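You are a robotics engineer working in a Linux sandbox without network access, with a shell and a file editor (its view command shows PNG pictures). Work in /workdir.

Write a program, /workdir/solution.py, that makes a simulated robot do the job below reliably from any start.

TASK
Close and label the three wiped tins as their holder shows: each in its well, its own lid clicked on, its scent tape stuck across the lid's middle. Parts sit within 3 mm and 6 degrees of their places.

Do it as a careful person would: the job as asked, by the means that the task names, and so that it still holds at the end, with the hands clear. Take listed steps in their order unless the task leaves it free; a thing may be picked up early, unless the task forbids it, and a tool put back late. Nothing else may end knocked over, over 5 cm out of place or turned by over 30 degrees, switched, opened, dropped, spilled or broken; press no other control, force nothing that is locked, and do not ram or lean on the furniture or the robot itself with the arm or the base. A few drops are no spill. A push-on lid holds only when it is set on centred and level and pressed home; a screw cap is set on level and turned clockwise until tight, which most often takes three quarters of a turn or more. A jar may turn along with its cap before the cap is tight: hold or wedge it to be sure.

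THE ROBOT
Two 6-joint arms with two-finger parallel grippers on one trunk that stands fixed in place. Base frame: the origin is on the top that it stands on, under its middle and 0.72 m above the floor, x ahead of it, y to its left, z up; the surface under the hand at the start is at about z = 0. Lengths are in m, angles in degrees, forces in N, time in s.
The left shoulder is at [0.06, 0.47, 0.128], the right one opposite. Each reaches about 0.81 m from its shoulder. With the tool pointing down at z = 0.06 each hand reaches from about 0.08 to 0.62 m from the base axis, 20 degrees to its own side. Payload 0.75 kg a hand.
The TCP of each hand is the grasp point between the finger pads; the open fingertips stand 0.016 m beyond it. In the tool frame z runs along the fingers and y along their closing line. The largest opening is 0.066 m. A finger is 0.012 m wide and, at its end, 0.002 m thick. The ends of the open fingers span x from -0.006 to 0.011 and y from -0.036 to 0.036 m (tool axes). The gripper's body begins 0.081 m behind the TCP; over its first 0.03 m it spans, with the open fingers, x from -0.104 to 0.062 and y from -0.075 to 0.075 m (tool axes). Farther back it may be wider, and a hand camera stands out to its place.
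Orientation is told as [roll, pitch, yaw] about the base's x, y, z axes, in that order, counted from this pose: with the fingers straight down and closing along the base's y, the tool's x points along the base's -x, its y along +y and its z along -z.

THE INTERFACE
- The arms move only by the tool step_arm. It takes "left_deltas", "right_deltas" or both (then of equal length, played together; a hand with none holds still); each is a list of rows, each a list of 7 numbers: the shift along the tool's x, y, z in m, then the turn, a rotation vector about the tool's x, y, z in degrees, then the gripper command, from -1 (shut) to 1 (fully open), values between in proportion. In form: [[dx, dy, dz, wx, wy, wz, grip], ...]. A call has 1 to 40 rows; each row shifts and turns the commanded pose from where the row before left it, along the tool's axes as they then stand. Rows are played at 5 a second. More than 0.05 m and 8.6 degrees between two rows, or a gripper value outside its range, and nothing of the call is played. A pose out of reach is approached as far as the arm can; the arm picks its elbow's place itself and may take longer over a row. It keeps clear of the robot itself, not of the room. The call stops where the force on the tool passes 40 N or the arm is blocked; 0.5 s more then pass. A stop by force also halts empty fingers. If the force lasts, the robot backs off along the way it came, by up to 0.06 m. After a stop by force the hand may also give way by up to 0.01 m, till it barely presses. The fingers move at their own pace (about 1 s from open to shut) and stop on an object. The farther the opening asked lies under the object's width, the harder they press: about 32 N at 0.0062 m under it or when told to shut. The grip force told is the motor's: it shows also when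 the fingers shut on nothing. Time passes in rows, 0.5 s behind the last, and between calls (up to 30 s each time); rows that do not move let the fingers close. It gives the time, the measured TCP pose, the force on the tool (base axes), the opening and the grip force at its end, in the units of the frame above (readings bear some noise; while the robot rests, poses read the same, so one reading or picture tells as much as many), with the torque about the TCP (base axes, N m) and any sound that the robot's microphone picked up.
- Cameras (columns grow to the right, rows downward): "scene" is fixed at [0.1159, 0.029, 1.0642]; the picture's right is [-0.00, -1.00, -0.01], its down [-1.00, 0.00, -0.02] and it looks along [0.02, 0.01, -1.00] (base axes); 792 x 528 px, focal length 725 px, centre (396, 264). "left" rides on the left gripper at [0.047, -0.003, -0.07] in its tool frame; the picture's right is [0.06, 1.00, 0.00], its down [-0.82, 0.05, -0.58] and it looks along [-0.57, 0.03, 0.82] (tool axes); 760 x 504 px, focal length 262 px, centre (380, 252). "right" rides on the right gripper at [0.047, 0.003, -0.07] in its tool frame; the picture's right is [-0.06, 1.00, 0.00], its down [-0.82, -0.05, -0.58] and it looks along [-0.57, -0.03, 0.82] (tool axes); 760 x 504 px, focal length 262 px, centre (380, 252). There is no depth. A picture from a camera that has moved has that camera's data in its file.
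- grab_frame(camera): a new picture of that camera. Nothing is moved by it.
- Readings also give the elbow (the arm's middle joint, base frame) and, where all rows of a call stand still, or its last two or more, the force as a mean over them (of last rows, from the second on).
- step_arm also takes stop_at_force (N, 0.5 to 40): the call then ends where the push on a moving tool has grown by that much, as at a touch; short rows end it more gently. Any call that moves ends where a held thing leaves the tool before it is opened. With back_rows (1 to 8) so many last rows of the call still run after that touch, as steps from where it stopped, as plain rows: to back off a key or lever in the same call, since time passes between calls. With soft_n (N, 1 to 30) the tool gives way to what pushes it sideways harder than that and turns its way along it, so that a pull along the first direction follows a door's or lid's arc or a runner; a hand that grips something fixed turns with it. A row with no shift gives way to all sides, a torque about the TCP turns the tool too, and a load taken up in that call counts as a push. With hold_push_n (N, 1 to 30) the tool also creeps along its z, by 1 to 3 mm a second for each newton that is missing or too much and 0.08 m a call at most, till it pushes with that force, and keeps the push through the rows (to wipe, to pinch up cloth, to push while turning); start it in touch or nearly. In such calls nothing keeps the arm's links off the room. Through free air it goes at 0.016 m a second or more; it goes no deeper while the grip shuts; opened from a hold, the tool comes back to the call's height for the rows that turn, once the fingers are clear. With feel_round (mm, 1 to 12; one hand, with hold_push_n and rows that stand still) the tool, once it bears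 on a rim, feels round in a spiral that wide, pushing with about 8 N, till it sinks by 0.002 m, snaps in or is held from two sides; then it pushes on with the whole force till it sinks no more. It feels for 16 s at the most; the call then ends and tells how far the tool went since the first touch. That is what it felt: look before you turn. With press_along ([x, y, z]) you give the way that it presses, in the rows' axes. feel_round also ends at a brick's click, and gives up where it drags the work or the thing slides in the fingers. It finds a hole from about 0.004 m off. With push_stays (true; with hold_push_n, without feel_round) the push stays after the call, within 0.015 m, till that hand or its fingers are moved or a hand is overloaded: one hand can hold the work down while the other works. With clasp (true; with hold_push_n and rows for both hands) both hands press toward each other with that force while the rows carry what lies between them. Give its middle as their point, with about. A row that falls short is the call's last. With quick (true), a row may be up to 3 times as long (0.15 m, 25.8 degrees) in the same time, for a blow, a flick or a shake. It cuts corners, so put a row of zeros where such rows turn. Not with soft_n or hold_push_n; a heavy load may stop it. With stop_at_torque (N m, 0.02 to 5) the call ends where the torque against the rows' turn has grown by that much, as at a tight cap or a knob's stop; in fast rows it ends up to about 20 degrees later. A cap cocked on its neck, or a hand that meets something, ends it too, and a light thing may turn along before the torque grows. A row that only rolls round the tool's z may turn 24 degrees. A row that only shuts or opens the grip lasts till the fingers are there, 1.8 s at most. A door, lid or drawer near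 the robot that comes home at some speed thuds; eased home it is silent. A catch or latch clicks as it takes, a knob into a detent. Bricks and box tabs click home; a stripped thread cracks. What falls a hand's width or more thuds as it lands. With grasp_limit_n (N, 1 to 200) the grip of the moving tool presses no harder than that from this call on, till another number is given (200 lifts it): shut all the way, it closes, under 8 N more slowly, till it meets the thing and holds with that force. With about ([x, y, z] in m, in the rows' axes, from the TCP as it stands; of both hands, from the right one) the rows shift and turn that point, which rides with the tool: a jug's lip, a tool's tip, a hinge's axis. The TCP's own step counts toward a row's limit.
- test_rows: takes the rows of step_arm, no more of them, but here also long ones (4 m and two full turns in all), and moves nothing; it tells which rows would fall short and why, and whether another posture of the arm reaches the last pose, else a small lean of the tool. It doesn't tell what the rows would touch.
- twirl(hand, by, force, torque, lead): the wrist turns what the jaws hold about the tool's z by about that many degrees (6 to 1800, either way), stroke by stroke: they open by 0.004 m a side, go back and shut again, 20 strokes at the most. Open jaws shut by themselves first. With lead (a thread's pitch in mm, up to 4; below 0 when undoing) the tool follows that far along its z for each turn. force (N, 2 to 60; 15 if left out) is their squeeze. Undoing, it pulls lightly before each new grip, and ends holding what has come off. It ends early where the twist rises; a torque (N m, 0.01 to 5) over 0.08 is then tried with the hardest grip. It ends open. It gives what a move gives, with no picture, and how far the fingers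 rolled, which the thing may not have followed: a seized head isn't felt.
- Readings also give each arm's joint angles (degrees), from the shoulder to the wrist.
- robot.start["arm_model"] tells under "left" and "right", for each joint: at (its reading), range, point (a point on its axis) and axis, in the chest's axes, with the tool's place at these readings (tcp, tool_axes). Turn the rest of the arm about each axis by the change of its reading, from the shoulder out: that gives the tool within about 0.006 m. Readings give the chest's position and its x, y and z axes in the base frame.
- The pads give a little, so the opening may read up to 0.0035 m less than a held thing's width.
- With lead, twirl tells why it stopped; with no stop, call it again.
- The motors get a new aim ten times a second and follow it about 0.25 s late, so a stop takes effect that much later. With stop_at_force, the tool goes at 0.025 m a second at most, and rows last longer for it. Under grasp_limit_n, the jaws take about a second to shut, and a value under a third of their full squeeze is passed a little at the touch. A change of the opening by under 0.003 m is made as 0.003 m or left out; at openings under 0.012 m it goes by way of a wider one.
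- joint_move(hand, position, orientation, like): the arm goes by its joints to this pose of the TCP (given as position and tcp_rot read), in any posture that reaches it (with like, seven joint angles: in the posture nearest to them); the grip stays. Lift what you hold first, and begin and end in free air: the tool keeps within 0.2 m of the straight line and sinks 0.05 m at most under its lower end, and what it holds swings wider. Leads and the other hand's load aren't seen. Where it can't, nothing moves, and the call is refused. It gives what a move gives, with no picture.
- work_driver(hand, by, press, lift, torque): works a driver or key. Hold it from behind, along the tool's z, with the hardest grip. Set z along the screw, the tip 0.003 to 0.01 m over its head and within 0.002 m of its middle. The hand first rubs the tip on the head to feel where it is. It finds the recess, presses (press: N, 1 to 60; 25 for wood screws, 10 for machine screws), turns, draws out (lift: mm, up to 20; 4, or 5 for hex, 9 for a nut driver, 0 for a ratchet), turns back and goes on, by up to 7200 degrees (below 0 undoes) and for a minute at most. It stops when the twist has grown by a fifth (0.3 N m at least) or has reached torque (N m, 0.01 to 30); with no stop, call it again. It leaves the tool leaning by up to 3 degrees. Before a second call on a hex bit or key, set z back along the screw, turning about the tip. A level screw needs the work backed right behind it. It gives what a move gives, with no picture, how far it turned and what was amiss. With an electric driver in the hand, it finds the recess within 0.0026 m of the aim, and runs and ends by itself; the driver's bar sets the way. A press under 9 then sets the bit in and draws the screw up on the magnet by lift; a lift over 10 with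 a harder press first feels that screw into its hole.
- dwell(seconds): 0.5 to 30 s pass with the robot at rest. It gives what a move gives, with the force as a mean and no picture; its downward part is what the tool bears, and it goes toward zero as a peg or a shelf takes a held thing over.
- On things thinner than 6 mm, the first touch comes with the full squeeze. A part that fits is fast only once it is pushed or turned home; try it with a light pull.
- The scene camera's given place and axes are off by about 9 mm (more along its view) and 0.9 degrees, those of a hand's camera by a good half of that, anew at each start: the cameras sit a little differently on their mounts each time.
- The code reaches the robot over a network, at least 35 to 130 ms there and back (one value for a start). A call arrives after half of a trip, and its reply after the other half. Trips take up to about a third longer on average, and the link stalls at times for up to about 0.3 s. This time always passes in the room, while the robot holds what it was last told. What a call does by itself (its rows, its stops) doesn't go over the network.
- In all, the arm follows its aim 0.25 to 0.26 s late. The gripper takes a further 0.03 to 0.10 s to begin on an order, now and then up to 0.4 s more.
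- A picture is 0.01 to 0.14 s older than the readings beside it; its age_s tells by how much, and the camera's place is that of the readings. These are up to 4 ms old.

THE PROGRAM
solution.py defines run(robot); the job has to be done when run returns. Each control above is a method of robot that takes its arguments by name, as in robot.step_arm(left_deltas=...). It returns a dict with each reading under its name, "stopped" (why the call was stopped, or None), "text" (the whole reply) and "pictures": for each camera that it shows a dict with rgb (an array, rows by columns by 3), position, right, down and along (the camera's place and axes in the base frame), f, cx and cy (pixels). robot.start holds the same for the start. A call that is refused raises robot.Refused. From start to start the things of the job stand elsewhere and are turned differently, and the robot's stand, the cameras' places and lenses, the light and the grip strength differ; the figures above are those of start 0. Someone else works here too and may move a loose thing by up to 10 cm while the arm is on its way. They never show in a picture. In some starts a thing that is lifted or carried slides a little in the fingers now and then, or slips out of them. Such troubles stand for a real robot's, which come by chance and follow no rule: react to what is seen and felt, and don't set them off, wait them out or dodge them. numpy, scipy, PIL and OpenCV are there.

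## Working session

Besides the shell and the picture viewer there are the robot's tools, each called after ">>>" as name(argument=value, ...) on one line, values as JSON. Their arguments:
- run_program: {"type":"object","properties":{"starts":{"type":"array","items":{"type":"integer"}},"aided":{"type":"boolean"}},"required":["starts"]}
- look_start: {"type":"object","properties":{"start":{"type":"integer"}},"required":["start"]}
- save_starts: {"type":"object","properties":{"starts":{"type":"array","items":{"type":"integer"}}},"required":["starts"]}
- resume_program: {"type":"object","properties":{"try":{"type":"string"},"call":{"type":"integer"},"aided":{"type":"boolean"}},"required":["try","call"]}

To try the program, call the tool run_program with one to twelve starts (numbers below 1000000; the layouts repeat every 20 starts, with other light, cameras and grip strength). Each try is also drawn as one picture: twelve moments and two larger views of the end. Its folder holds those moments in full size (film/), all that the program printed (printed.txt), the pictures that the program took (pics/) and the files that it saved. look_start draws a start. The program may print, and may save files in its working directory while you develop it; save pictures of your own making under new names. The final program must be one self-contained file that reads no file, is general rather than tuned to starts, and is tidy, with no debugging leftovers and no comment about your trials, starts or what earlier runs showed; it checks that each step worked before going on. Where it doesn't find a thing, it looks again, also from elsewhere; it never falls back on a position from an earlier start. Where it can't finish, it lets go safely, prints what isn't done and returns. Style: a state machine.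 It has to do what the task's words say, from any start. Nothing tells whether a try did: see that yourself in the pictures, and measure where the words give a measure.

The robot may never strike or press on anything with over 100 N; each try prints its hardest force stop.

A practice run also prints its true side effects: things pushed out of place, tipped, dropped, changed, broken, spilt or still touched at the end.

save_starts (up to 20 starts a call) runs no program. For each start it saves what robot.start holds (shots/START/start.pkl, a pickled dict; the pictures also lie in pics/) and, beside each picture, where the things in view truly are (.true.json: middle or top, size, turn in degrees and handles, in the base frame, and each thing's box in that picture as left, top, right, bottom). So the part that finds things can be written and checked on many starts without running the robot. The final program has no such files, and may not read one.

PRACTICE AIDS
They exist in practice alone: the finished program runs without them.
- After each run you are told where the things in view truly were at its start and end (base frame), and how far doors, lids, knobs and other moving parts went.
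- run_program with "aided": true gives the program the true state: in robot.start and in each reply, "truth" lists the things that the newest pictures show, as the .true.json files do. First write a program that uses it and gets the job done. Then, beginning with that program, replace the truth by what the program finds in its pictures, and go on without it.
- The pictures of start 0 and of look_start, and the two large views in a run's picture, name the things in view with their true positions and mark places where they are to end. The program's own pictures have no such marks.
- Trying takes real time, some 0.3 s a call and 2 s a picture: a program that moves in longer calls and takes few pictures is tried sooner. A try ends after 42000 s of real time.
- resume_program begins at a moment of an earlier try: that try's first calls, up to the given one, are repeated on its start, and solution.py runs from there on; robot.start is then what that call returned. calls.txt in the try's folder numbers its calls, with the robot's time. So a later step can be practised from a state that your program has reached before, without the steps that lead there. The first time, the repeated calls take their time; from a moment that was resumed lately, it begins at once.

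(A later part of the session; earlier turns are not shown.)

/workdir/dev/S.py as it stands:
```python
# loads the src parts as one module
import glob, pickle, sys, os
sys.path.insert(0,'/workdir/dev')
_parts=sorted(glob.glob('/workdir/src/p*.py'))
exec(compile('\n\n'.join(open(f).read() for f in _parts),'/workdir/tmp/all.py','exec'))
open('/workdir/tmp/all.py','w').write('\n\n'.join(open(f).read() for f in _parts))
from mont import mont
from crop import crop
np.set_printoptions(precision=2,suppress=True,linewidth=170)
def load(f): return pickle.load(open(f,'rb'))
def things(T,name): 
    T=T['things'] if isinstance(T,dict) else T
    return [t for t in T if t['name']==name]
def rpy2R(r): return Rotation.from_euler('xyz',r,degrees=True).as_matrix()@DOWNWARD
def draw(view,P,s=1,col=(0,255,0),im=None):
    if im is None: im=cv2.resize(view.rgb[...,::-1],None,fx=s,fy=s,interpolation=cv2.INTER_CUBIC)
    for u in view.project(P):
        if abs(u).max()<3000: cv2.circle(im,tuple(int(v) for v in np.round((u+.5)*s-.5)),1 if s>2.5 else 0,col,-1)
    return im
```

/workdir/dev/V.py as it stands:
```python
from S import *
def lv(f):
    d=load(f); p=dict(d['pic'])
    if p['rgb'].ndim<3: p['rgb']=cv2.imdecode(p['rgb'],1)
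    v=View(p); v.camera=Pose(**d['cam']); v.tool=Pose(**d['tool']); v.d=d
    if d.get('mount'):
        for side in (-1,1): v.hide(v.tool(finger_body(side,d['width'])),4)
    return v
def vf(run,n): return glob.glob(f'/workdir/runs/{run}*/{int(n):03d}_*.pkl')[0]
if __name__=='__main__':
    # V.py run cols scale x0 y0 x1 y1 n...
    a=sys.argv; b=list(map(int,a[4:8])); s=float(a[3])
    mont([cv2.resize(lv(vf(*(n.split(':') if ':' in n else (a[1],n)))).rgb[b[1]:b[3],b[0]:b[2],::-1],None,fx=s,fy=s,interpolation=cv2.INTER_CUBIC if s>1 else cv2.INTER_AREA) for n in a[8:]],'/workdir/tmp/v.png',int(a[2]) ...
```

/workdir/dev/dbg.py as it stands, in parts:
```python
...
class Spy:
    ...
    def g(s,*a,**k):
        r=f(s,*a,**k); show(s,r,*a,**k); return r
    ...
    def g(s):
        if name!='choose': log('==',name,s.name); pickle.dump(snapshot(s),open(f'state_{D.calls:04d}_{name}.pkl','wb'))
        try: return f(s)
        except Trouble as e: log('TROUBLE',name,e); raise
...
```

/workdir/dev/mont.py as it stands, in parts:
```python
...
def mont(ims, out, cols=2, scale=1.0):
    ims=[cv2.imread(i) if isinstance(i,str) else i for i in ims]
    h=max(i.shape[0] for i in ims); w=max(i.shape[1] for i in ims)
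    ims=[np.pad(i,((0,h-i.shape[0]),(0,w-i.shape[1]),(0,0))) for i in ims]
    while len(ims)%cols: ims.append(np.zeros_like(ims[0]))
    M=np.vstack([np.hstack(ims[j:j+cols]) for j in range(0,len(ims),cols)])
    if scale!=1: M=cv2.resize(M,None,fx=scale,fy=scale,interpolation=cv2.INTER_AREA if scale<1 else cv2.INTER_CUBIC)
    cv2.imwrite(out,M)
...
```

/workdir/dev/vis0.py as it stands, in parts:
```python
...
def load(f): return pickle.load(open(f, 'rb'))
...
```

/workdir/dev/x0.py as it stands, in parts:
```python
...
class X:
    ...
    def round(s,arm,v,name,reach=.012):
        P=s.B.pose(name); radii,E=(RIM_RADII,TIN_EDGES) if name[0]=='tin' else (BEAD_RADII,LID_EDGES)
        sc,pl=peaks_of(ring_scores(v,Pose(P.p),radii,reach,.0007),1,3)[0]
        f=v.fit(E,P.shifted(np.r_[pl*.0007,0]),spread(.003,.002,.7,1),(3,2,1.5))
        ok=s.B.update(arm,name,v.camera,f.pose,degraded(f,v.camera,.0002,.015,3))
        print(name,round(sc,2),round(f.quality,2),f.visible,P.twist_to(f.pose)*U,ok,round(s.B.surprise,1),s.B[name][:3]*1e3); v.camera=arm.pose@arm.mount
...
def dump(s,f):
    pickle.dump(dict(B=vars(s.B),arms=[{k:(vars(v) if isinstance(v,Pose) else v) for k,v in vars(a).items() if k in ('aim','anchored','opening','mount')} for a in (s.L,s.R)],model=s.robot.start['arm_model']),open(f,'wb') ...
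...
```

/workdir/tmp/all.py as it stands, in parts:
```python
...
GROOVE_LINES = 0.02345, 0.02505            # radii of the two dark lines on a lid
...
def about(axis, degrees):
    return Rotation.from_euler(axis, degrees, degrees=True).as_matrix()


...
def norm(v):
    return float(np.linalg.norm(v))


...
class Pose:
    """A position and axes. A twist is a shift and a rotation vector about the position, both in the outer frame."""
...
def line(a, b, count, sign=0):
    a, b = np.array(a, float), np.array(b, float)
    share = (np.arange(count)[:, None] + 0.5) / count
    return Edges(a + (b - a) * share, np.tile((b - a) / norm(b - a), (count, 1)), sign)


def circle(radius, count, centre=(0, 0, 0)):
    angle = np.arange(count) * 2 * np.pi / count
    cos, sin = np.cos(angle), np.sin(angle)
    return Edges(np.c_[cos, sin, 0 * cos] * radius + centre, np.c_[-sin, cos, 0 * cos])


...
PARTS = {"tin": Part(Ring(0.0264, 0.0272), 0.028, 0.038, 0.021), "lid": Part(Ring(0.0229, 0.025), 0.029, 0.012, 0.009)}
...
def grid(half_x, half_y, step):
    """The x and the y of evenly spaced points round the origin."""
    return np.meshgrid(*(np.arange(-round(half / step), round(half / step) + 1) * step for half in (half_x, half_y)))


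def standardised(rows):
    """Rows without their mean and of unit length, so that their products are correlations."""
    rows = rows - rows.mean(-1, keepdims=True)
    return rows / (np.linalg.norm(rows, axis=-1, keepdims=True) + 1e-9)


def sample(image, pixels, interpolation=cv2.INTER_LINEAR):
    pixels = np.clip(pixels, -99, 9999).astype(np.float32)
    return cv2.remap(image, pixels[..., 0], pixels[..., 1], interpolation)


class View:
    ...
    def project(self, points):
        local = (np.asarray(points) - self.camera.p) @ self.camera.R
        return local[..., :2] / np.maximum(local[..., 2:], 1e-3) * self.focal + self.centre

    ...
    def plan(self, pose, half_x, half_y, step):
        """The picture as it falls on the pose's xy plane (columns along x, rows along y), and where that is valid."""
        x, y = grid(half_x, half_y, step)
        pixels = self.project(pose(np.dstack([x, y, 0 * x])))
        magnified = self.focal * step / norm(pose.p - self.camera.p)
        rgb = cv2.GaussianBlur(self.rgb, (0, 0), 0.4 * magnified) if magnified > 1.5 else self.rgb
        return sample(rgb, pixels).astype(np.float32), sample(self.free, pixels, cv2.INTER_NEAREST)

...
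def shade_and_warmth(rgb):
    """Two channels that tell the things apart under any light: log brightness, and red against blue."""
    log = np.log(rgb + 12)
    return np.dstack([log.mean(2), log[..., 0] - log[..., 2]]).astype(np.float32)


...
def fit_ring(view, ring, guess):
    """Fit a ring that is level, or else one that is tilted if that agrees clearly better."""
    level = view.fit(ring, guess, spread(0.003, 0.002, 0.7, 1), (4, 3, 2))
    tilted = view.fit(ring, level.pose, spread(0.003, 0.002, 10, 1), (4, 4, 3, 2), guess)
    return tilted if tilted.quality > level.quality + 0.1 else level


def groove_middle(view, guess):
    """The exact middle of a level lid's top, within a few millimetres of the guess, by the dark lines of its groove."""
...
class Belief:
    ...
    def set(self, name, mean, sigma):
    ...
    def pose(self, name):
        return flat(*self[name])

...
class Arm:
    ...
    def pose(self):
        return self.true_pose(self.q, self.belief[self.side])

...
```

View /workdir/tmp/v.png

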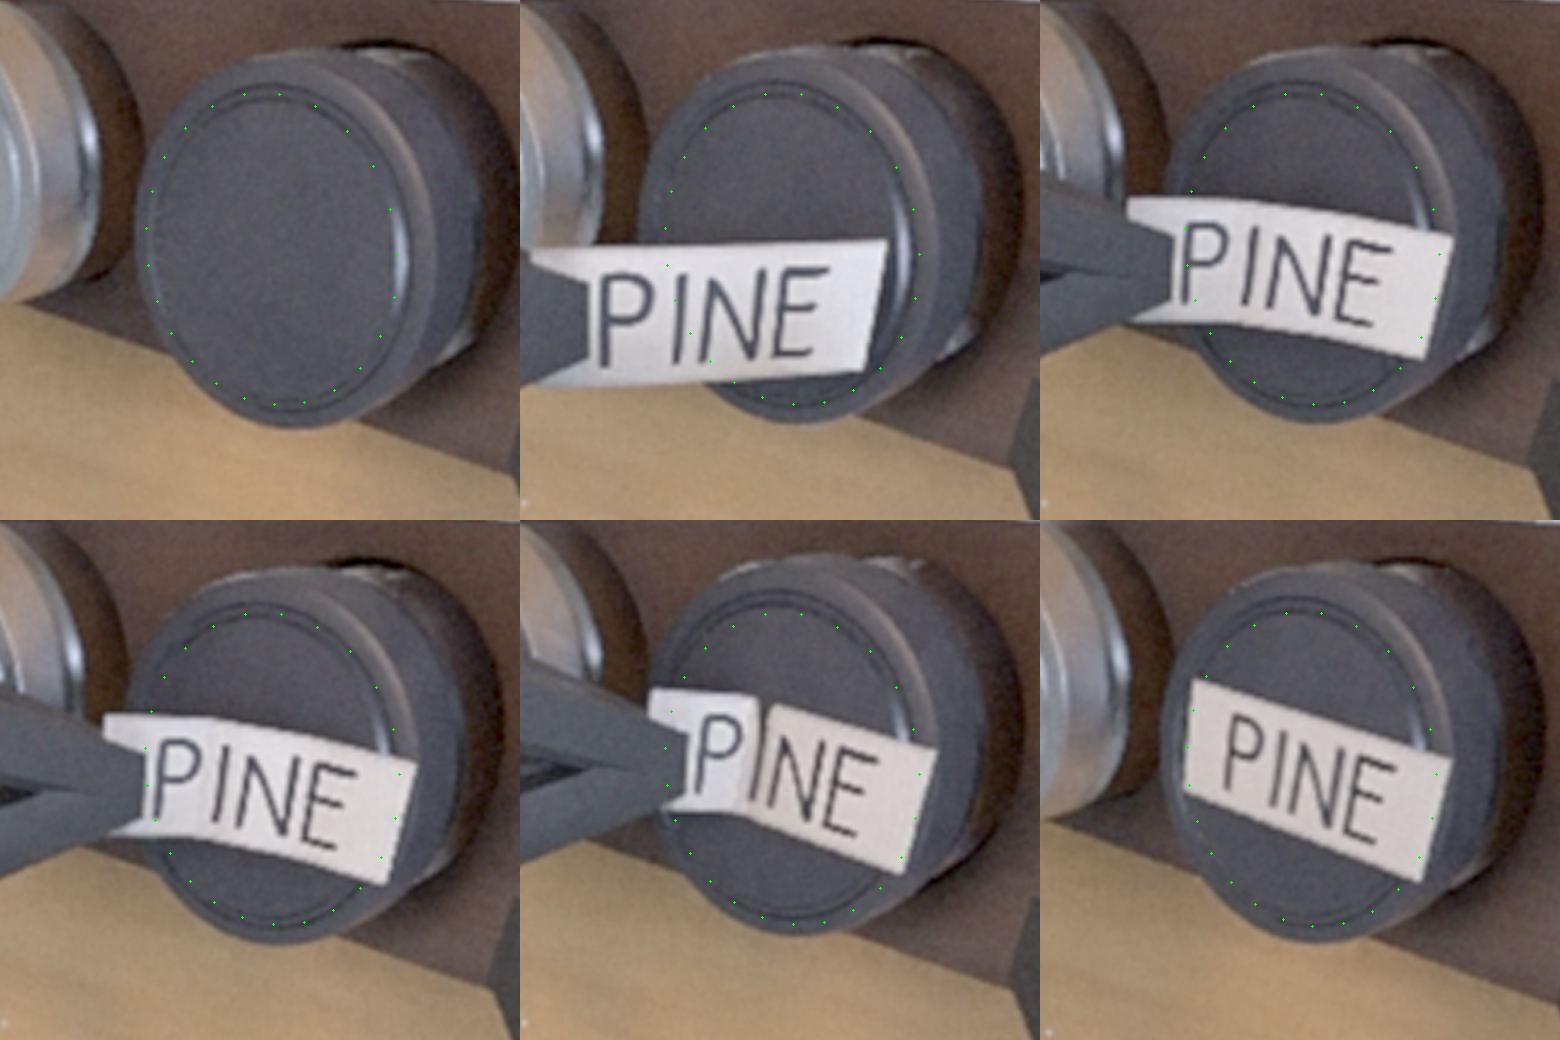

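```bash
cd /workdir/dev; cat > n3.py <<'E'
from V import *
items=[]
for d in sorted(glob.glob('/workdir/runs/03[3-9]_*')+glob.glob('/workdir/runs/04*')):
    fs=sorted(glob.glob(d+'/[01]*_lay*.pkl')); seen=set()
    for f in fs:
        v=lv(f); n=v.d['name'][1]
        if n in seen or v.d['side']!='left': continue
        seen.add(n); g=v.d['belief']['lid',n][:3]
        fit=fit_ring(v,PARTS['lid'].ring,Pose(g)); ray=fit.pose.p-v.camera.p; p=fit.pose.p+ray*(g[2]-fit.pose.p[2])/ray[2]
        items.append((f,n,p,groove_middle(v,p)))
pickle.dump(items,open('/workdir/tmp/lids.pkl','wb')); print(len(items))
E
python3 n3.py; cat > n4.py <<'E'
from V import *
items=load('/workdir/tmp/lids.pkl'); acc={0:[],1:[],2:[]}; ang=[]
for f,n,p,m in items:
    v=lv(f); to=v.camera.p-m; az=np.arctan2(to[1],to[0]); ang.append((np.degrees(np.arctan2(norm(to[:2]),to[2])),norm(to)*1e3))
    a=az+np.radians(np.arange(0,360,1.)); r=np.arange(.02,.036,.0001)
    P=m+np.dstack([np.outer(r,np.cos(a)),np.outer(r,np.sin(a)),np.zeros((len(r),len(a)))])
    s=sample(shade_and_warmth(v.rgb.astype(np.float32))[...,0],v.project(P),cv2.INTER_CUBIC); s=s-s[5:20].mean(0); acc[n].append(s/np.sqrt((s[15:65]**2).mean(0)+1e-4))
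print(np.percentile(ang,[0,10,50,90,100],axis=0))
ims=[]
for n in acc:
    im=cv2.resize(np.clip(128+60*np.median(acc[n],0),0,255).astype(np.uint8),None,fx=4,fy=2.5,interpolation=cv2.INTER_CUBIC); im=cv2.cvtColor(im,cv2.COLOR_GRAY2BGR)
    for k in range(20,36): cv2.line(im,(0,(k-20)*25),(8,(k-20)*25),(0,255,0)); cv2.putText(im,str(k),(10,(k-20)*25+4),0,.4,(0,255,0))
    ims.append(im)
mont(ims,'/workdir/tmp/v.png',1)
E
python3 n4.py
```

```text
110
[[ 16.07 136.77]
 [ 18.01 143.34]
 [ 33.86 155.  ]
 [ 38.08 162.19]
 [ 40.14 182.86]]
```

View /workdir/tmp/v.png

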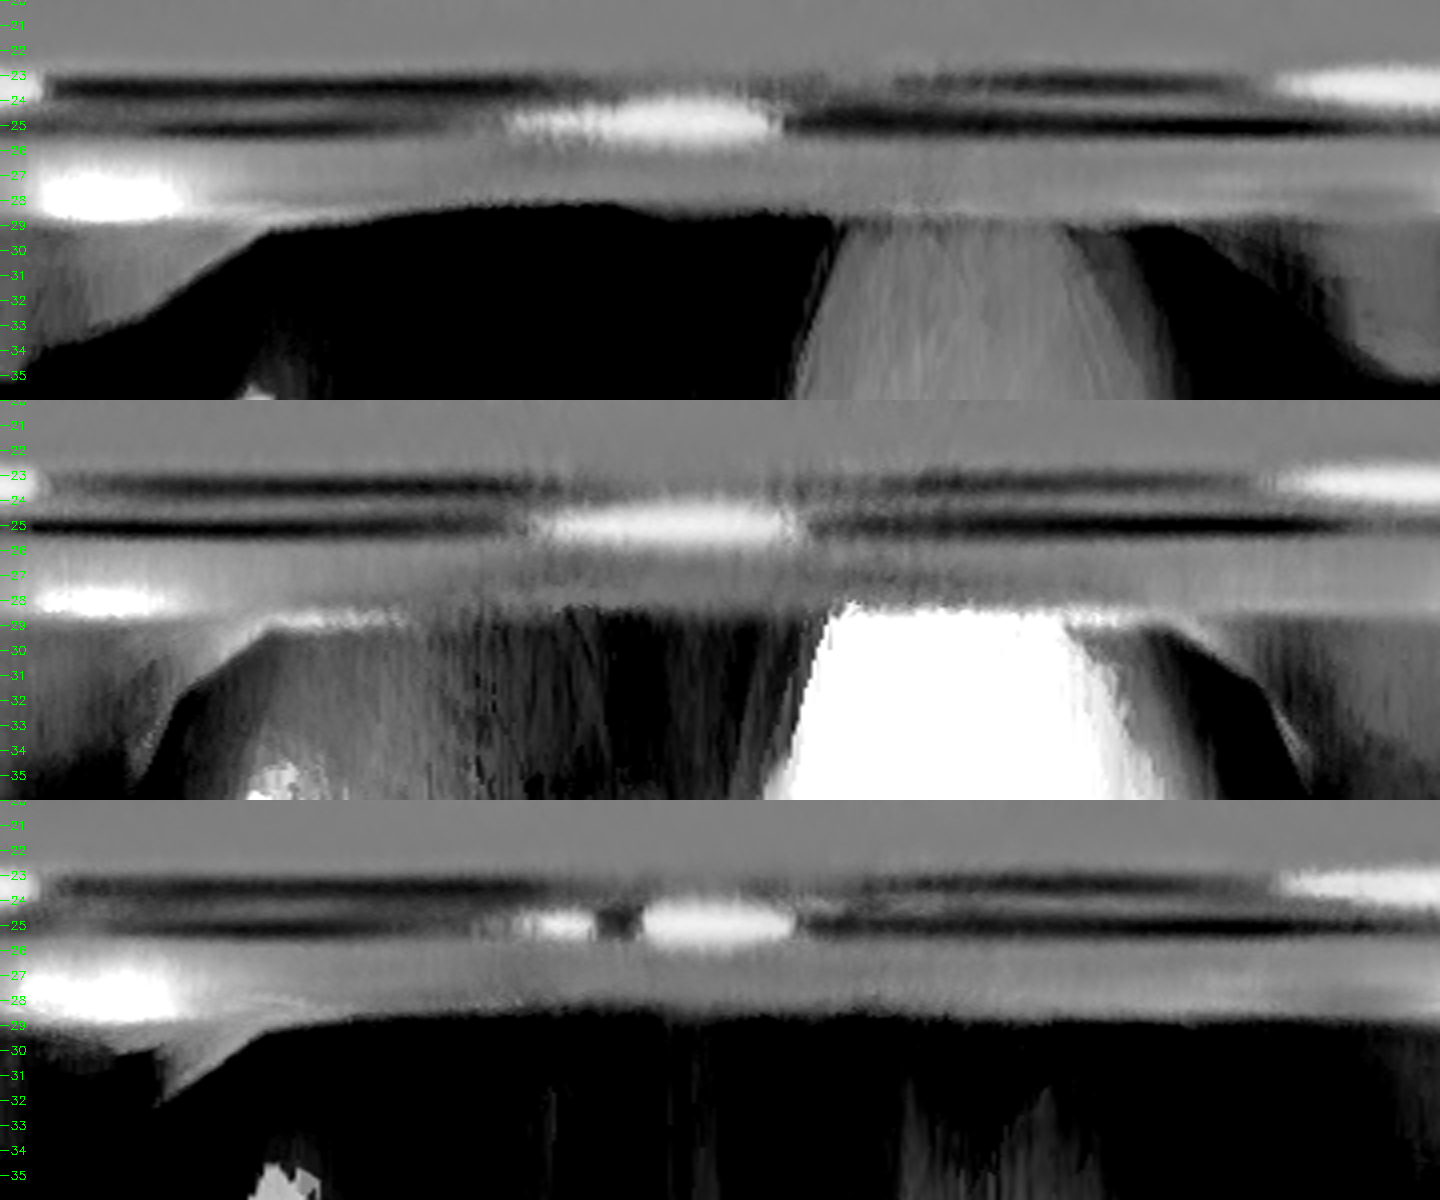

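```bash
cd /workdir/dev; cat > n5.py <<'E'
from V import *
def gm(view, guess, sig=0.0005, power=2):
    step, half = 0.0002, 0.034
    shade = shade_and_warmth(view.plan(Pose(guess), half, half, step)[0])[..., 0]
    radii = np.arange(0.021, 0.0267, 0.0003)
    lines = np.linalg.qr(standardised(np.exp(-0.5 * (np.subtract.outer(GROOVE_LINES, radii) / sig) ** 2)).T)[0]
    spokes = (circle(1, 180).points[:, None, :2] * radii[:, None]).reshape(-1, 2)
    best = np.zeros(2)
    for reach, pace in ((0.004, 0.0005), (0.0008, 0.0001)):
        shifts = best + np.dstack(grid(reach, reach, pace)).reshape(-1, 2)
        sectors = sample(shade, (spokes + shifts[:, None] + half) / step).reshape(len(shifts), 45, 4, -1).mean(2)
        sc=(np.square(standardised(sectors) @ lines).sum(2)**power).sum(1); best = shifts[sc.argmax()]
        if reach>.001: second=sc[np.linalg.norm(shifts-best,axis=1)>.0009].max()
    return guess + (*best, 0), sc.max()/45, second/45
if __name__=='__main__':
    items=load('/workdir/tmp/lids.pkl'); R=[]
    for f,n,p,m in items:
        v=lv(f); to=v.camera.p-m; A=about('z',np.degrees(np.arctan2(to[1],to[0])))
        a,s,s2=gm(v,p); b=gm(v,p,.0005,1)[0]; R.append((norm(a-m),f,n,a,m,(m-a)@A*1e3,(p-a)@A*1e3,(b-a)@A*1e3,s,s2))
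    for k,nm in ((5,'old'),(6,'ring'),(7,'pow1')):
        x=np.array([r[k][:2] for r in R]); print(nm,x.mean(0),x.std(0),abs(x).max(0))
    print(np.percentile([r[8] for r in R],[0,5,50]),np.percentile([r[9]/r[8] for r in R],[50,95,100]))
    R.sort(key=lambda r:-r[0]); ims=[]
    for r in R[:6]:
        print(r[1],r[2],r[5],r[6],r[8],r[9]); v=lv(r[1])
        im=v.plan(Pose(r[3]),.032,.032,.000125)[0][...,::-1]; mu=np.median(im[200:300,200:300]); im=np.clip(im/mu*110,0,255).astype(np.uint8).copy()
        for rad in GROOVE_LINES:
            for u in circle(rad,24).points: cv2.circle(im,(int(round(u[0]/.000125+256)),int(round(u[1]/.000125+256))),1,(0,255,0),-1)
        ims.append(im)
    mont(ims,'/workdir/tmp/v.png',3)
E
python3 n5.py
```

```text
old [-0.04 -0.07] [0.11 0.07] [0.42 0.29]
ring [-0.13 -0.05] [0.19 0.41] [1.16 4.15]
pow1 [-0.01  0.  ] [0.03 0.02] [0.14 0.09]
[0.44 0.56 0.7 ] [0.56 0.75 0.81]
/workdir/runs/037_start10/092_lay_<genexpr>.pkl 2 [-0.42 -0.09  0.  ] [-0.36 -0.    0.  ] 0.6747403553868366 0.5039833728449441
/workdir/runs/037_start13/049_lay_<genexpr>.pkl 0 [-0.23 -0.22  0.  ] [-0.14 -0.26  0.  ] 0.5053298420199704 0.35363171179226427
/workdir/runs/037_start18/049_lay_<genexpr>.pkl 0 [-0.09 -0.29  0.  ] [ 0.1  -0.35  0.  ] 0.6550986915994692 0.531850740274503
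/workdir/runs/038_start10/080_lay_<genexpr>.pkl 2 [-0.16 -0.25  0.  ] [-0.19 -0.11  0.  ] 0.7185272645620474 0.4674272069488795
/workdir/runs/038_start18/063_lay_<genexpr>.pkl 1 [-0.22 -0.04  0.  ] [0.05 0.19 0.  ] 0.6429435335575714 0.41581593471112316
/workdir/runs/033_start10/093_lay_sight_well.pkl 2 [ 0.19 -0.12  0.  ] [0.11 0.09 0.  ] 0.734816048014612 0.4577462393620366
```

View /workdir/tmp/v.png

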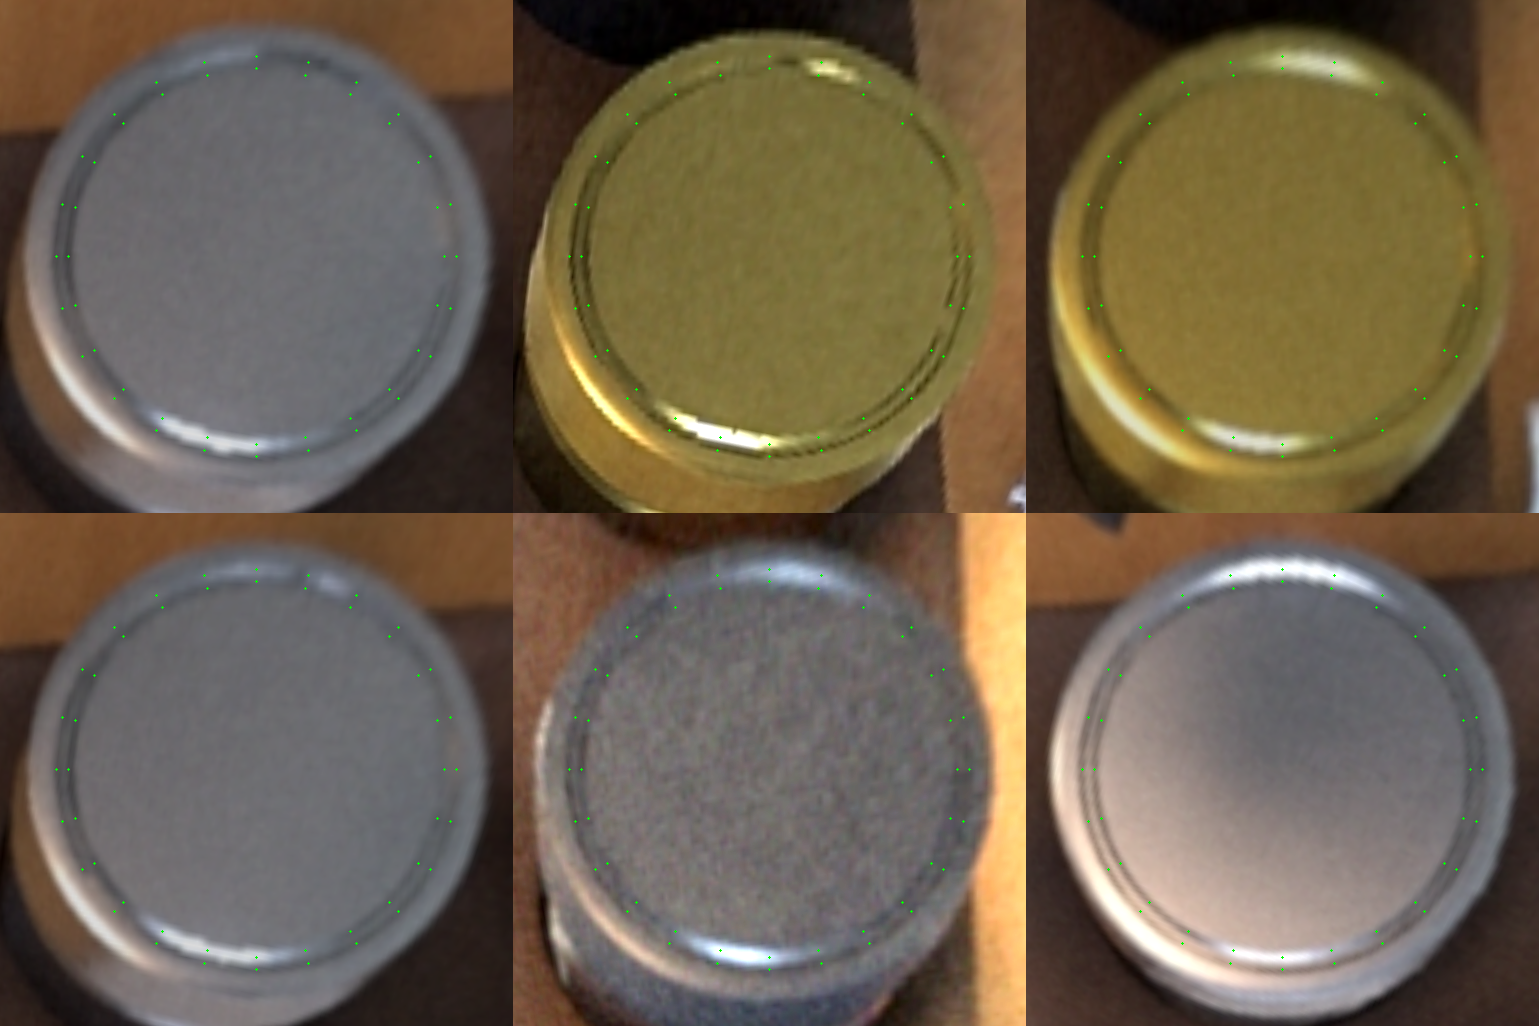

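```bash
cd /workdir/dev; cat > n6.py <<'E'
from n5 import *
for k in (64,65):
    v=lv(vf('040_start102',k)); g=v.d['belief']['lid',1][:3]; print(k,g*1e3,v.camera.p*1e3)
    for dz in (-6,-4,-2,0,2,4,6):
        ray=g-v.camera.p; h=g+ray*dz*1e-3/ray[2]
        a,s,s2=gm(v,h); print(dz,'old',(groove_middle(v,h)-h)*1e3,'new',(a-h)*1e3,'%.2f %.2f'%(s,s2))
E
python3 n6.py; grep -A6 "view 64" ../runs/040_start102/log.txt | cut -c1-200
```

```text
64 [233.59  56.77  50.17] [190.4  137.48 177.84]
-6 old [-1.7  0.5  0. ] new [0.3 1.4 0. ] 0.45 0.38
-4 old [-0.3  1.7  0. ] new [-0.1  1.4  0. ] 0.50 0.39
-2 old [-0.6  1.   0. ] new [-0.5  0.9  0. ] 0.57 0.35
0 old [-0.4  0.6  0. ] new [-0.5  0.6  0. ] 0.69 0.36
2 old [0.  0.6 0. ] new [0.  0.2 0. ] 0.46 0.35
4 old [0.2 1.2 0. ] new [0.5 0.5 0. ] 0.38 0.37
6 old [0.7 1.1 0. ] new [-1.9  1.5  0. ] 0.40 0.35
65 [233.18  57.25  50.2 ] [190.48 137.42 177.81]
-6 old [-1.2  1.7  0. ] new [0.6 2.2 0. ] 0.48 0.40
-4 old [-0.2  2.4  0. ] new [-0.7  1.3  0. ] 0.48 0.41
-2 old [-0.1  1.6  0. ] new [-0.2  1.6  0. ] 0.73 0.37
0 old [0.  1.4 0. ] new [0.  1.2 0. ] 0.55 0.44
2 old [0.3 2.2 0. ] new [0.1 2.4 0. ] 0.45 0.42
4 old [0.7 2.2 0. ] new [-1.5  2.5  0. ] 0.42 0.37
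6 old [-1.5  1.1  0. ] new [-1.8  1.7  0. ] 0.45 0.38
[360 446s] view 64 lay_<genexpr>
[360 446s]   upd ('lid', 1) True surprise 0.5 [233.2  57.2  50.2] T[232.  52.  44.] z[0.038, 0.05] tilt0 yaw-129.0
[360 446s]   round ('lid', 1) True q 0.59 0.62 90 [232.9  57.6  50.7] tilt 3.6 T[232.  52.  44.] z[0.038, 0.05] tilt0 yaw-129.0
[361 446s] view 65 lay
[363 447s] view 66 lay
[363 447s]   track [ 2.4 -0.4  1.2 -1.8 -0.3 -0.5] q 0.70 (array([232.5,  68.1,  79.9]), 57, 90) T[231.  63.  81.] z[0.061, 0.101] tilt57 yaw89.0 lid [233.2  58.6  50.2] T[232.  52.  44.] z[0.038, 0.0
[365 449s] view 67 lay
```

```bash
cd /workdir/dev; cat > n7.py <<'E'
from n5 import *
np.set_printoptions(precision=1)
for d in sorted(glob.glob('/workdir/runs/038_*')+glob.glob('/workdir/runs/040*')):
    for f in sorted(glob.glob(d+'/[01]*_lay_<*.pkl')):
        k=int(f.split('/')[-1][:3]); vs=[lv(vf(d.split('/')[-1]+'/',k+i).replace('//','/')) if 0 else lv(glob.glob(f'{d}/{k+i:03d}_*')[0]) for i in range(5)]
        n=vs[0].d['name'][1]; g=vs[2].d['belief']['lid',n][:3]
        if any(v.d['side']!='left' for v in vs): continue
        P=[gm(v,g)[0] for v in vs]
        print(d[-12:],k,*[((p-P[3])[:2]*1e3) for p in P],'cam',*['%.1f'%(norm(v.camera.p-vs[3].camera.p)*1e3) for v in vs],'age',*[v.d['pic'].get('age_s') for v in vs[:3]])
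E
python3 n7.py
```

```text
s/038_start1 49 [-0.1  0. ] [0.1 0. ] [0.1 0. ] [0. 0.] [0. 0.] cam 0.2 0.0 0.0 0.0 0.1 age 0.039 0.029 0.042
s/038_start1 63 [-0.2 -0.2] [ 0.  -0.1] [ 0.  -0.1] [0. 0.] [ 0.  -0.1] cam 0.2 0.0 0.0 0.0 0.0 age 0.036 0.017 0.031
s/038_start1 77 [-0.4  0.2] [-0.1 -0.1] [ 0.  -0.1] [0. 0.] [0. 0.] cam 0.9 0.0 0.0 0.0 0.0 age 0.041 0.022 0.039
/038_start10 52 [ 0.1 -0.3] [-0.1 -0.1] [0.  0.1] [0. 0.] [ 0.  -0.1] cam 0.1 0.0 0.0 0.0 0.0 age 0.023 0.04 0.033
/038_start10 66 [ 0.1 -0.5] [ 0.  -0.1] [0.1 0.1] [0. 0.] [-0.1  0.1] cam 0.3 0.0 0.0 0.0 0.0 age 0.016 0.046 0.034
/038_start10 80 [-0.4  1.1] [ 0.1 -0.1] [ 0.1 -0.1] [0. 0.] [0.  0.1] cam 1.3 0.0 0.0 0.0 0.0 age 0.025 0.032 0.015
/038_start14 52 [-0.2  0.2] [ 0.  -0.1] [ 0.  -0.1] [0. 0.] [0. 0.] cam 0.2 0.0 0.0 0.0 0.1 age 0.036 0.016 0.041
/038_start14 66 [ 0.  -0.1] [ 0.1 -0.1] [0.1 0. ] [0. 0.] [0. 0.] cam 0.3 0.0 0.0 0.0 0.0 age 0.035 0.025 0.018
/038_start14 80 [0. 0.] [ 0.1 -0.2] [ 0.1 -0.2] [0. 0.] [ 0.  -0.1] cam 0.2 0.0 0.0 0.0 0.1 age 0.035 0.025 0.033
/038_start15 49 [-0.2  0.1] [-0.2 -0.1] [-0.2 -0.4] [0. 0.] [0.  0.1] cam 0.2 0.1 0.1 0.0 0.0 age 0.024 0.02 0.02
/038_start15 63 [-0.2 -0.2] [-0.2 -0.2] [ 0.  -0.1] [0. 0.] [0. 0.] cam 0.2 0.1 0.0 0.0 0.0 age 0.041 0.033 0.039
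/038_start15 77 [-0.3  0.2] [-0.7 -1.5] [-0.3  0. ] [0. 0.] [0.1 0.1] cam 0.5 0.0 0.1 0.0 0.0 age 0.032 0.048 0.038
/038_start16 49 [0.  0.3] [ 0.  -0.1] [ 0.  -0.1] [0. 0.] [-0.3 -0.1] cam 0.4 0.0 0.0 0.0 0.4 age 0.038 0.047 0.029
/038_start16 63 [-0.1 -0.5] [0.  0.1] [0.  0.1] [0. 0.] [0.  0.1] cam 0.4 0.1 0.1 0.0 0.0 age 0.041 0.027 0.031
/038_start16 79 [0.2 0.3] [-0.3 -1.8] [0. 0.] [0. 0.] [0. 0.] cam 0.2 0.0 0.0 0.0 0.0 age 0.045 0.048 0.04
/038_start18 49 [-0.1  0.3] [0. 0.] [0. 0.] [0. 0.] [0. 0.] cam 0.5 0.0 0.0 0.0 0.0 age 0.02 0.02 0.03
/038_start18 63 [-0.2  0.1] [0. 0.] [ 0.  -0.1] [0. 0.] [0.  0.1] cam 0.2 0.0 0.0 0.0 0.0 age 0.039 0.048 0.021
/038_start18 77 [-0.4 -0.1] [ 0.  -0.2] [ 0.  -0.2] [0. 0.] [ 0.1 -0.1] cam 0.3 0.1 0.1 0.0 0.0 age 0.039 0.038 0.042
s/038_start7 49 [0.  0.3] [0. 0.] [0. 0.] [0. 0.] [0.1 0. ] cam 0.1 0.0 0.0 0.0 0.0 age 0.044 0.037 0.029
s/038_start7 63 [ 0.5 -0.2] [ 0.2 -0.1] [ 0.2 -0.1] [0. 0.] [ 0.  -0.1] cam 0.8 0.0 0.0 0.0 0.0 age 0.046 0.032 0.048
s/038_start7 77 [-0.5  0.4] [ 0.2 -0.3] [ 1.  -0.9] [0. 0.] [ 0.1 -0.4] cam 46.3 46.3 54.3 0.0 0.4 age 0.045 0.041 0.027
s/038_start7 80 [ 0.  -0.1] [ 0.2 -0.6] [ 1.1 -0.8] [0. 0.] [ 0.1 -0.3] cam 2.7 2.8 56.3 0.0 0.4 age 0.024 0.024 0.028
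s/038_start7 83 [0.  0.2] [ 0.  -0.1] [ 0.  -0.1] [0. 0.] [0. 0.] cam 0.4 0.0 0.0 0.0 0.0 age 0.051 0.04 0.019
040_start100 59 [-0.2  0.3] [-0.1  0.1] [0.1 0.1] [0. 0.] [0.1 0. ] cam 0.4 0.3 0.1 0.0 0.0 age 0.038 0.034 0.018
040_start100 74 [-0.1  0.4] [-0.1  0. ] [0. 0.] [0. 0.] [0. 0.] cam 0.3 0.3 0.0 0.0 0.0 age 0.033 0.013 0.023
040_start100 89 [0.4 1.2] [0.4 1.5] [ 0.1 -0.1] [0. 0.] [0.2 1.5] cam 0.3 0.5 0.1 0.0 0.0 age 0.027 0.04 0.027
040_start102 49 [-0.2  0.1] [-0.1  0.1] [-0.2  0. ] [0. 0.] [-0.1  0. ] cam 0.2 0.2 0.1 0.0 0.0 age 0.034 0.051 0.05
040_start102 64 [-0.1  0.6] [0.  1.6] [ 0.  -0.1] [0. 0.] [-0.1 -0.1] cam 1.1 1.1 0.0 0.0 0.0 age 0.039 0.045 0.042
040_start102 79 [0.2 1.7] [0.5 1.9] [0.  1.8] [0. 0.] [0. 0.] cam 0.2 0.2 0.1 0.0 0.0 age 0.052 0.021 0.048
040_start103 49 [-0.2  0.4] [0.1 0.2] [0. 0.] [0. 0.] [0. 0.] cam 0.2 0.1 0.0 0.0 0.1 age 0.098 0.118 0.109
040_start103 64 [-0.4 -0.2] [-0.2  0. ] [0. 0.] [0. 0.] [-0.1  0. ] cam 0.3 0.1 0.0 0.0 0.0 age 0.103 0.096 0.12
040_start103 81 [-0.7  0.6] [-0.6  0.5] [-0.7  0.4] [0. 0.] [-1.   1.3] cam 59.9 59.9 59.7 0.0 59.8 age 0.103 0.105 0.096
040_start103 85 [0.  0.4] [0.2 0.3] [0.2 0. ] [0. 0.] [0.1 0.1] cam 0.6 0.4 0.0 0.0 0.0 age 0.113 0.105 0.106
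040_start104 49 [0.3 0.3] [0.6 0.2] [0. 0.] [0. 0.] [0. 0.] cam 0.8 0.8 0.0 0.0 0.0 age 0.033 0.023 0.054
040_start104 64 [-0.1  0. ] [-0.2  0. ] [0.  0.1] [0. 0.] [-0.1  0. ] cam 0.6 0.5 0.0 0.0 0.0 age 0.031 0.038 0.049
040_start104 79 [-0.5  0.9] [-0.4  0.7] [ 0.  -0.1] [0. 0.] [0. 0.] cam 0.4 0.2 0.0 0.0 0.0 age 0.027 0.03 0.024
040_start105 49 [-0.1  0.1] [0.  0.1] [ 0.  -0.1] [0. 0.] [0. 0.] cam 0.2 0.2 0.0 0.0 0.0 age 0.082 0.063 0.074
040_start105 64 [-0.3  0. ] [-0.3  0.2] [-0.1  0. ] [0. 0.] [ 0.  -0.1] cam 1.0 0.9 0.1 0.0 0.1 age 0.074 0.068 0.076
040_start105 79 [-0.1  0. ] [-0.1  0. ] [-0.1  0. ] [0. 0.] [-0.1  0. ] cam 0.2 0.1 0.0 0.0 0.0 age 0.088 0.089 0.074
040_start109 49 [0.2 0. ] [0.2 0.1] [0. 0.] [0. 0.] [0. 0.] cam 0.2 0.2 0.0 0.0 0.0 age 0.035 0.045 0.034
040_start109 64 [0.1 0.2] [0.4 0.2] [ 0.  -0.1] [0. 0.] [0. 0.] cam 0.5 0.4 0.0 0.0 0.0 age 0.03 0.042 0.039
040_start109 80 [-0.4  0.1] [-0.1  0.1] [0. 0.] [0. 0.] [0. 0.] cam 0.3 0.2 0.0 0.0 0.0 age 0.018 0.034 0.026
040_start117 49 [-0.1  0. ] [ 0.3 -0.2] [0. 0.] [0. 0.] [-0.3  0.3] cam 0.5 0.6 0.0 0.0 0.0 age 0.021 0.044 0.022
040_start117 64 [-0.3  0. ] [ 0.  -0.1] [-0.1  0. ] [0. 0.] [-0.1  0. ] cam 0.3 0.3 0.0 0.0 0.0 age 0.043 0.033 0.031
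040_start117 79 [-0.6  0.4] [-0.1  0.8] [ 0.  -0.1] [0. 0.] [-0.1  0.1] cam 0.5 0.6 0.0 0.0 0.0 age 0.039 0.029 0.033
```

```bash
cd /workdir/dev; sed -e 's/P=\[gm(v,g)\[0\] for v in vs\]/P=[groove_middle(v,g+np.r_[np.random.normal(0,.0005,2),0]) for v in vs]/' -e "s/range(5)/range(9)/" -e "s/,'cam'.*/)/" n7.py > n8.py; python3 n8.py | tr -s ' '
```

```text
s/038_start1 49 [-0.1 -0.2] [0. 0.] [ 0.1 -0.2] [0. 0.] [ 0.1 -0.1] [ 0.1 -0. ] [ 0.2 -0.1] [1. 0.2] [0.6 0.6]
s/038_start1 63 [-0.3 -0.4] [-0.1 -0.2] [-0.1 0. ] [0. 0.] [-0. 0.] [0. 0.1] [-0. 0.] [0.4 0.3] [0.8 0.6]
s/038_start1 77 [-0.2 0.4] [0. 0.] [ 0. -0.] [0. 0.] [0.1 0.1] [ 0.1 -0. ] [0.1 0.2] [0.1 0.3] [0.6 1.6]
/038_start10 52 [ 0. -0.3] [-0.1 -0.1] [-0. 0.2] [0. 0.] [-0.2 -0.3] [ 0.1 -0.1] [-0. -0.1] [-0.7 -0.2] [-0.2 2.1]
/038_start10 66 [ 0.2 -2. ] [ 0.1 -1.9] [0. 0.] [0. 0.] [ 0.1 -1.3] [ 0.1 -1.6] [-0. -1.7] [-0. -1.3] [-1.6 -1.4]
/038_start10 80 [-0.3 1.1] [-0.4 1.7] [-0.6 1.8] [0. 0.] [-0.1 0.4] [ 0.1 -0. ] [ 0.1 -0. ] [ 0.1 -0.1] [-1.2 -0.4]
/038_start14 52 [-0.2 0.1] [ 0.1 -0.4] [-0.1 1.3] [0. 0.] [-0. 0.] [ 0. -0.] [-0. -0.] [-0. -0.1] [0.6 0.5]
/038_start14 66 [-0. -0.3] [-0. -0.2] [-0. -0.1] [0. 0.] [ 0. -0.1] [ 0.1 -0.2] [-0. -0.2] [0.5 0.1] [ 0.4 -0.3]
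/038_start14 80 [ 0. -0.] [-0.1 1.4] [ 0.2 -0.3] [0. 0.] [-0.1 1.2] [0. 0.1] [ 0.1 -0. ] [ 0.1 -0. ] [ 0.2 -0. ]
/038_start15 49 [-0.3 -0.1] [-0.4 -0.2] [-0.3 -0.2] [0. 0.] [-0.1 -0.2] [-0. -0.3] [-0.1 -0.3] [ 0.4 -0. ] [0.6 1.6]
/038_start15 63 [-0.4 -0.5] [-0.2 -0.3] [-0.2 -0.3] [0. 0.] [-0.1 -0.1] [-0. -0.1] [-0.1 -0.2] [-0.1 -0.4] [-0.1 -0.3]
/038_start15 77 [-0.2 0.4] [-0.1 0.1] [-0.2 0.2] [0. 0.] [ 0. -0.1] [0.1 0.2] [-0. -0.] [ 0.1 -1.1] [-1.7 -0.9]
/038_start16 49 [0.1 0.3] [-0.1 -0.2] [-0. -0.1] [0. 0.] [-0.3 -0.3] [-0.3 -0.2] [-0.3 -0.2] [-1.4 -0.5] [-1.5 0.5]
/038_start16 63 [-0. -0.4] [0.1 0.2] [-0.1 0.1] [0. 0.] [0.2 0.3] [0.1 0.3] [0.2 0.3] [0.2 0.3] [0.2 0.5]
/038_start16 79 [0.2 0.1] [-0. -0.1] [-0. -0.3] [0. 0.] [ 0. -0.1] [0.1 0.1] [ 0.1 -0. ] [0.2 0.1] [0.2 0.1]
/038_start18 49 [-0. 0.2] [-0.2 1.1] [-0.2 1.2] [0. 0.] [0.1 0.2] [ 0. -0.] [ 0.1 -0.2] [ 0.1 -0.3] [-0.2 -0.3]
/038_start18 63 [-0.2 0. ] [-0.1 -0. ] [-0.1 0.2] [0. 0.] [0.1 0.1] [0.1 0.1] [-0. 0.] [-0. 0.3] [-0.4 0.5]
/038_start18 77 [-0.3 0. ] [-0. -0.5] [-0.1 -0.5] [0. 0.] [ 0.1 -0.1] [ 0.3 -0.3] [ 0.3 -0.3] [0.1 0. ] [0.4 0. ]
s/038_start7 49 [-0.1 0.4] [-0.5 1.6] [-0. -0.1] [0. 0.] [-0. 0.1] [0.1 0. ] [-0.1 0.1] [-0.3 0.6] [0.3 1.6]
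s/038_start7 63 [ 0.5 -0.5] [-0.5 1.2] [ 0.1 -0.3] [0. 0.] [-0.2 -0. ] [-0. -0.1] [-0. -0.1] [-0. -0.1] [0.5 0. ]
s/038_start7 77 [-0.5 0.5] [ 0.2 -0.2] [ 0.9 -0.6] [0. 0.] [ 0.1 -0.4] [ 1. -0.4] [-0. 0.] [-0. -0.1] [ 0. -0.]
s/038_start7 80 [-0. -0.1] [ 0.1 -0.5] [ 1. -0.5] [0. 0.] [ 0.1 -0.2] [ 0. -0.2] [ 0. -0.] [ 0. -0.1] [0. 0.]
s/038_start7 83 [-0.1 0. ] [-0.1 -0.2] [-0.1 -0.1] [0. 0.] [-0.1 -0. ] [-0. 0.] [-0. -0.] [-0.1 -0. ] [-0.1 -0. ]
040_start100 59 [-0.1 -1.1] [ 0.1 -1.4] [ 0.1 -0.9] [0. 0.] [ 0.2 -1.5] [ 0.2 -1.5] [ 0.2 -1.5] [ 0.2 -1.5] [-0.1 -1.5]
040_start100 74 [-0.1 0.5] [-0.1 0.2] [0.1 0.1] [0. 0.] [ 0.1 -0.1] [0.1 0.1] [ 0. -0.1] [0.1 0.1] [ 0.1 -0.2]
040_start100 89 [-0.1 -1.8] [-0.1 -1.5] [-0.2 -1.4] [0. 0.] [-0.2 -1.5] [-0.1 -1.7] [ 0. -1.5] [-0.1 -1.7] [ 0.1 -1.7]
040_start102 49 [ 0.2 -1.4] [ 0.2 -1.5] [0. 0.1] [0. 0.] [ 0.2 -1.5] [ 0.2 -1.3] [ 0.2 -1.4] [ 0.2 -0.9] [ 0.4 -1.2]
040_start102 64 [-0.1 0.6] [-0. 1.9] [-0.4 1.5] [0. 0.] [-0.1 0.2] [-0.1 0.1] [-0.1 0.2] [-0.1 0.3] [0.1 0.1]
040_start102 79 [0.2 0.1] [0.4 0.4] [0.2 0.2] [0. 0.] [ 0.1 -0.1] [ 0.1 -0.2] [ 0.1 -0.2] [ 0.1 -0.3] [ 0.1 -0.2]
040_start103 49 [-0.1 0.4] [0.1 0.2] [-0. -0.1] [0. 0.] [-0.1 0.1] [-0.1 0.2] [-0. -0.] [ 0. -0.] [-0.1 -0.4]
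040_start103 64 [-0.3 -0.4] [-0. -0.2] [0. 0.1] [0. 0.] [-0.1 -0.3] [-0.1 -0.1] [-0.1 -0.3] [-0. -0.3] [-0. -0.3]
040_start103 81 [-0.7 0.3] [-0.6 0.2] [-0.6 0.3] [0. 0.] [-1. 0.9] [-0.8 0.9] [-0.8 0.6] [-0.9 0.6] [-0.8 0.8]
040_start103 85 [0. 0.3] [0.2 0.3] [0.2 0. ] [0. 0.] [0.1 0.2] [ 0.1 -0. ] [0.2 0. ] [0.2 0.1] [0.2 0.1]
040_start104 49 [0.4 0.5] [0.7 0.5] [0. 0.2] [0. 0.] [0.1 0.3] [0.1 0.4] [0.1 0.5] [0.1 0.5] [0.1 0.4]
040_start104 64 [-0. 0.1] [-0.1 0.1] [-0. 0.3] [0. 0.] [-0.1 0.2] [-0.1 0.2] [-0.1 0.3] [-0.1 0.2] [0. 0.6]
040_start104 79 [-0.2 -0.8] [-0.1 -1. ] [-0.1 -0.1] [0. 0.] [-0.2 0. ] [-0.1 -0.2] [ 0.2 -1.9] [ 0.3 -1.5] [ 0.4 -1.6]
040_start105 49 [-0.3 -1.4] [-0.2 -1.5] [-0.1 -0.1] [0. 0.] [-0.2 -1.5] [-0.1 -1.4] [-0.2 -1.6] [-0.1 -1.5] [-1.8 -1.2]
040_start105 64 [-0.3 0. ] [-0.2 0.2] [-0.1 0.3] [0. 0.] [0.1 0.1] [0. 0.] [0.1 0.1] [0.1 0. ] [-1.4 0.3]
040_start105 79 [-0.3 -0.5] [-0.3 -0.5] [-0.2 -0.3] [0. 0.] [0.2 1.2] [0.3 1.2] [-0.1 -0.4] [0.2 1.1] [-0.2 -0.4]
040_start109 49 [0.2 0.3] [0.2 0.4] [-0.2 2. ] [0. 0.] [0. 0.3] [0. 0.3] [0. 0.3] [0.1 0.4] [0.1 0.3]
040_start109 64 [0.2 0.1] [0.5 0. ] [ 0. -0.1] [0. 0.] [-0.1 -0.1] [-0.1 -0.1] [ 0. -0.1] [ 0.1 -0.3] [ 0.1 -0.2]
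040_start109 80 [-0.2 0.3] [0.1 0.4] [ 0. -0.] [0. 0.] [0.2 0.4] [0.2 0.4] [0.2 0.3] [0.1 0.2] [0.1 0.3]
040_start117 49 [-0. 0.1] [ 0.4 -0.1] [-0.1 0.1] [0. 0.] [-0.1 0.1] [-0.3 1. ] [-0.3 0.7] [-0.1 0.3] [-0.3 0.6]
040_start117 64 [-0.2 -0. ] [ 0. -0.1] [-0. -0.] [0. 0.] [-0.2 0.2] [-0. -0.] [-0.1 0.2] [-0.1 0. ] [-0.7 0.6]
040_start117 79 [-0.5 0.8] [-0. 1.2] [-0.5 2. ] [0. 0.] [0. 0.6] [-0.1 0.6] [-0. 0.7] [-0.1 0.8] [-0.1 0.7]
```

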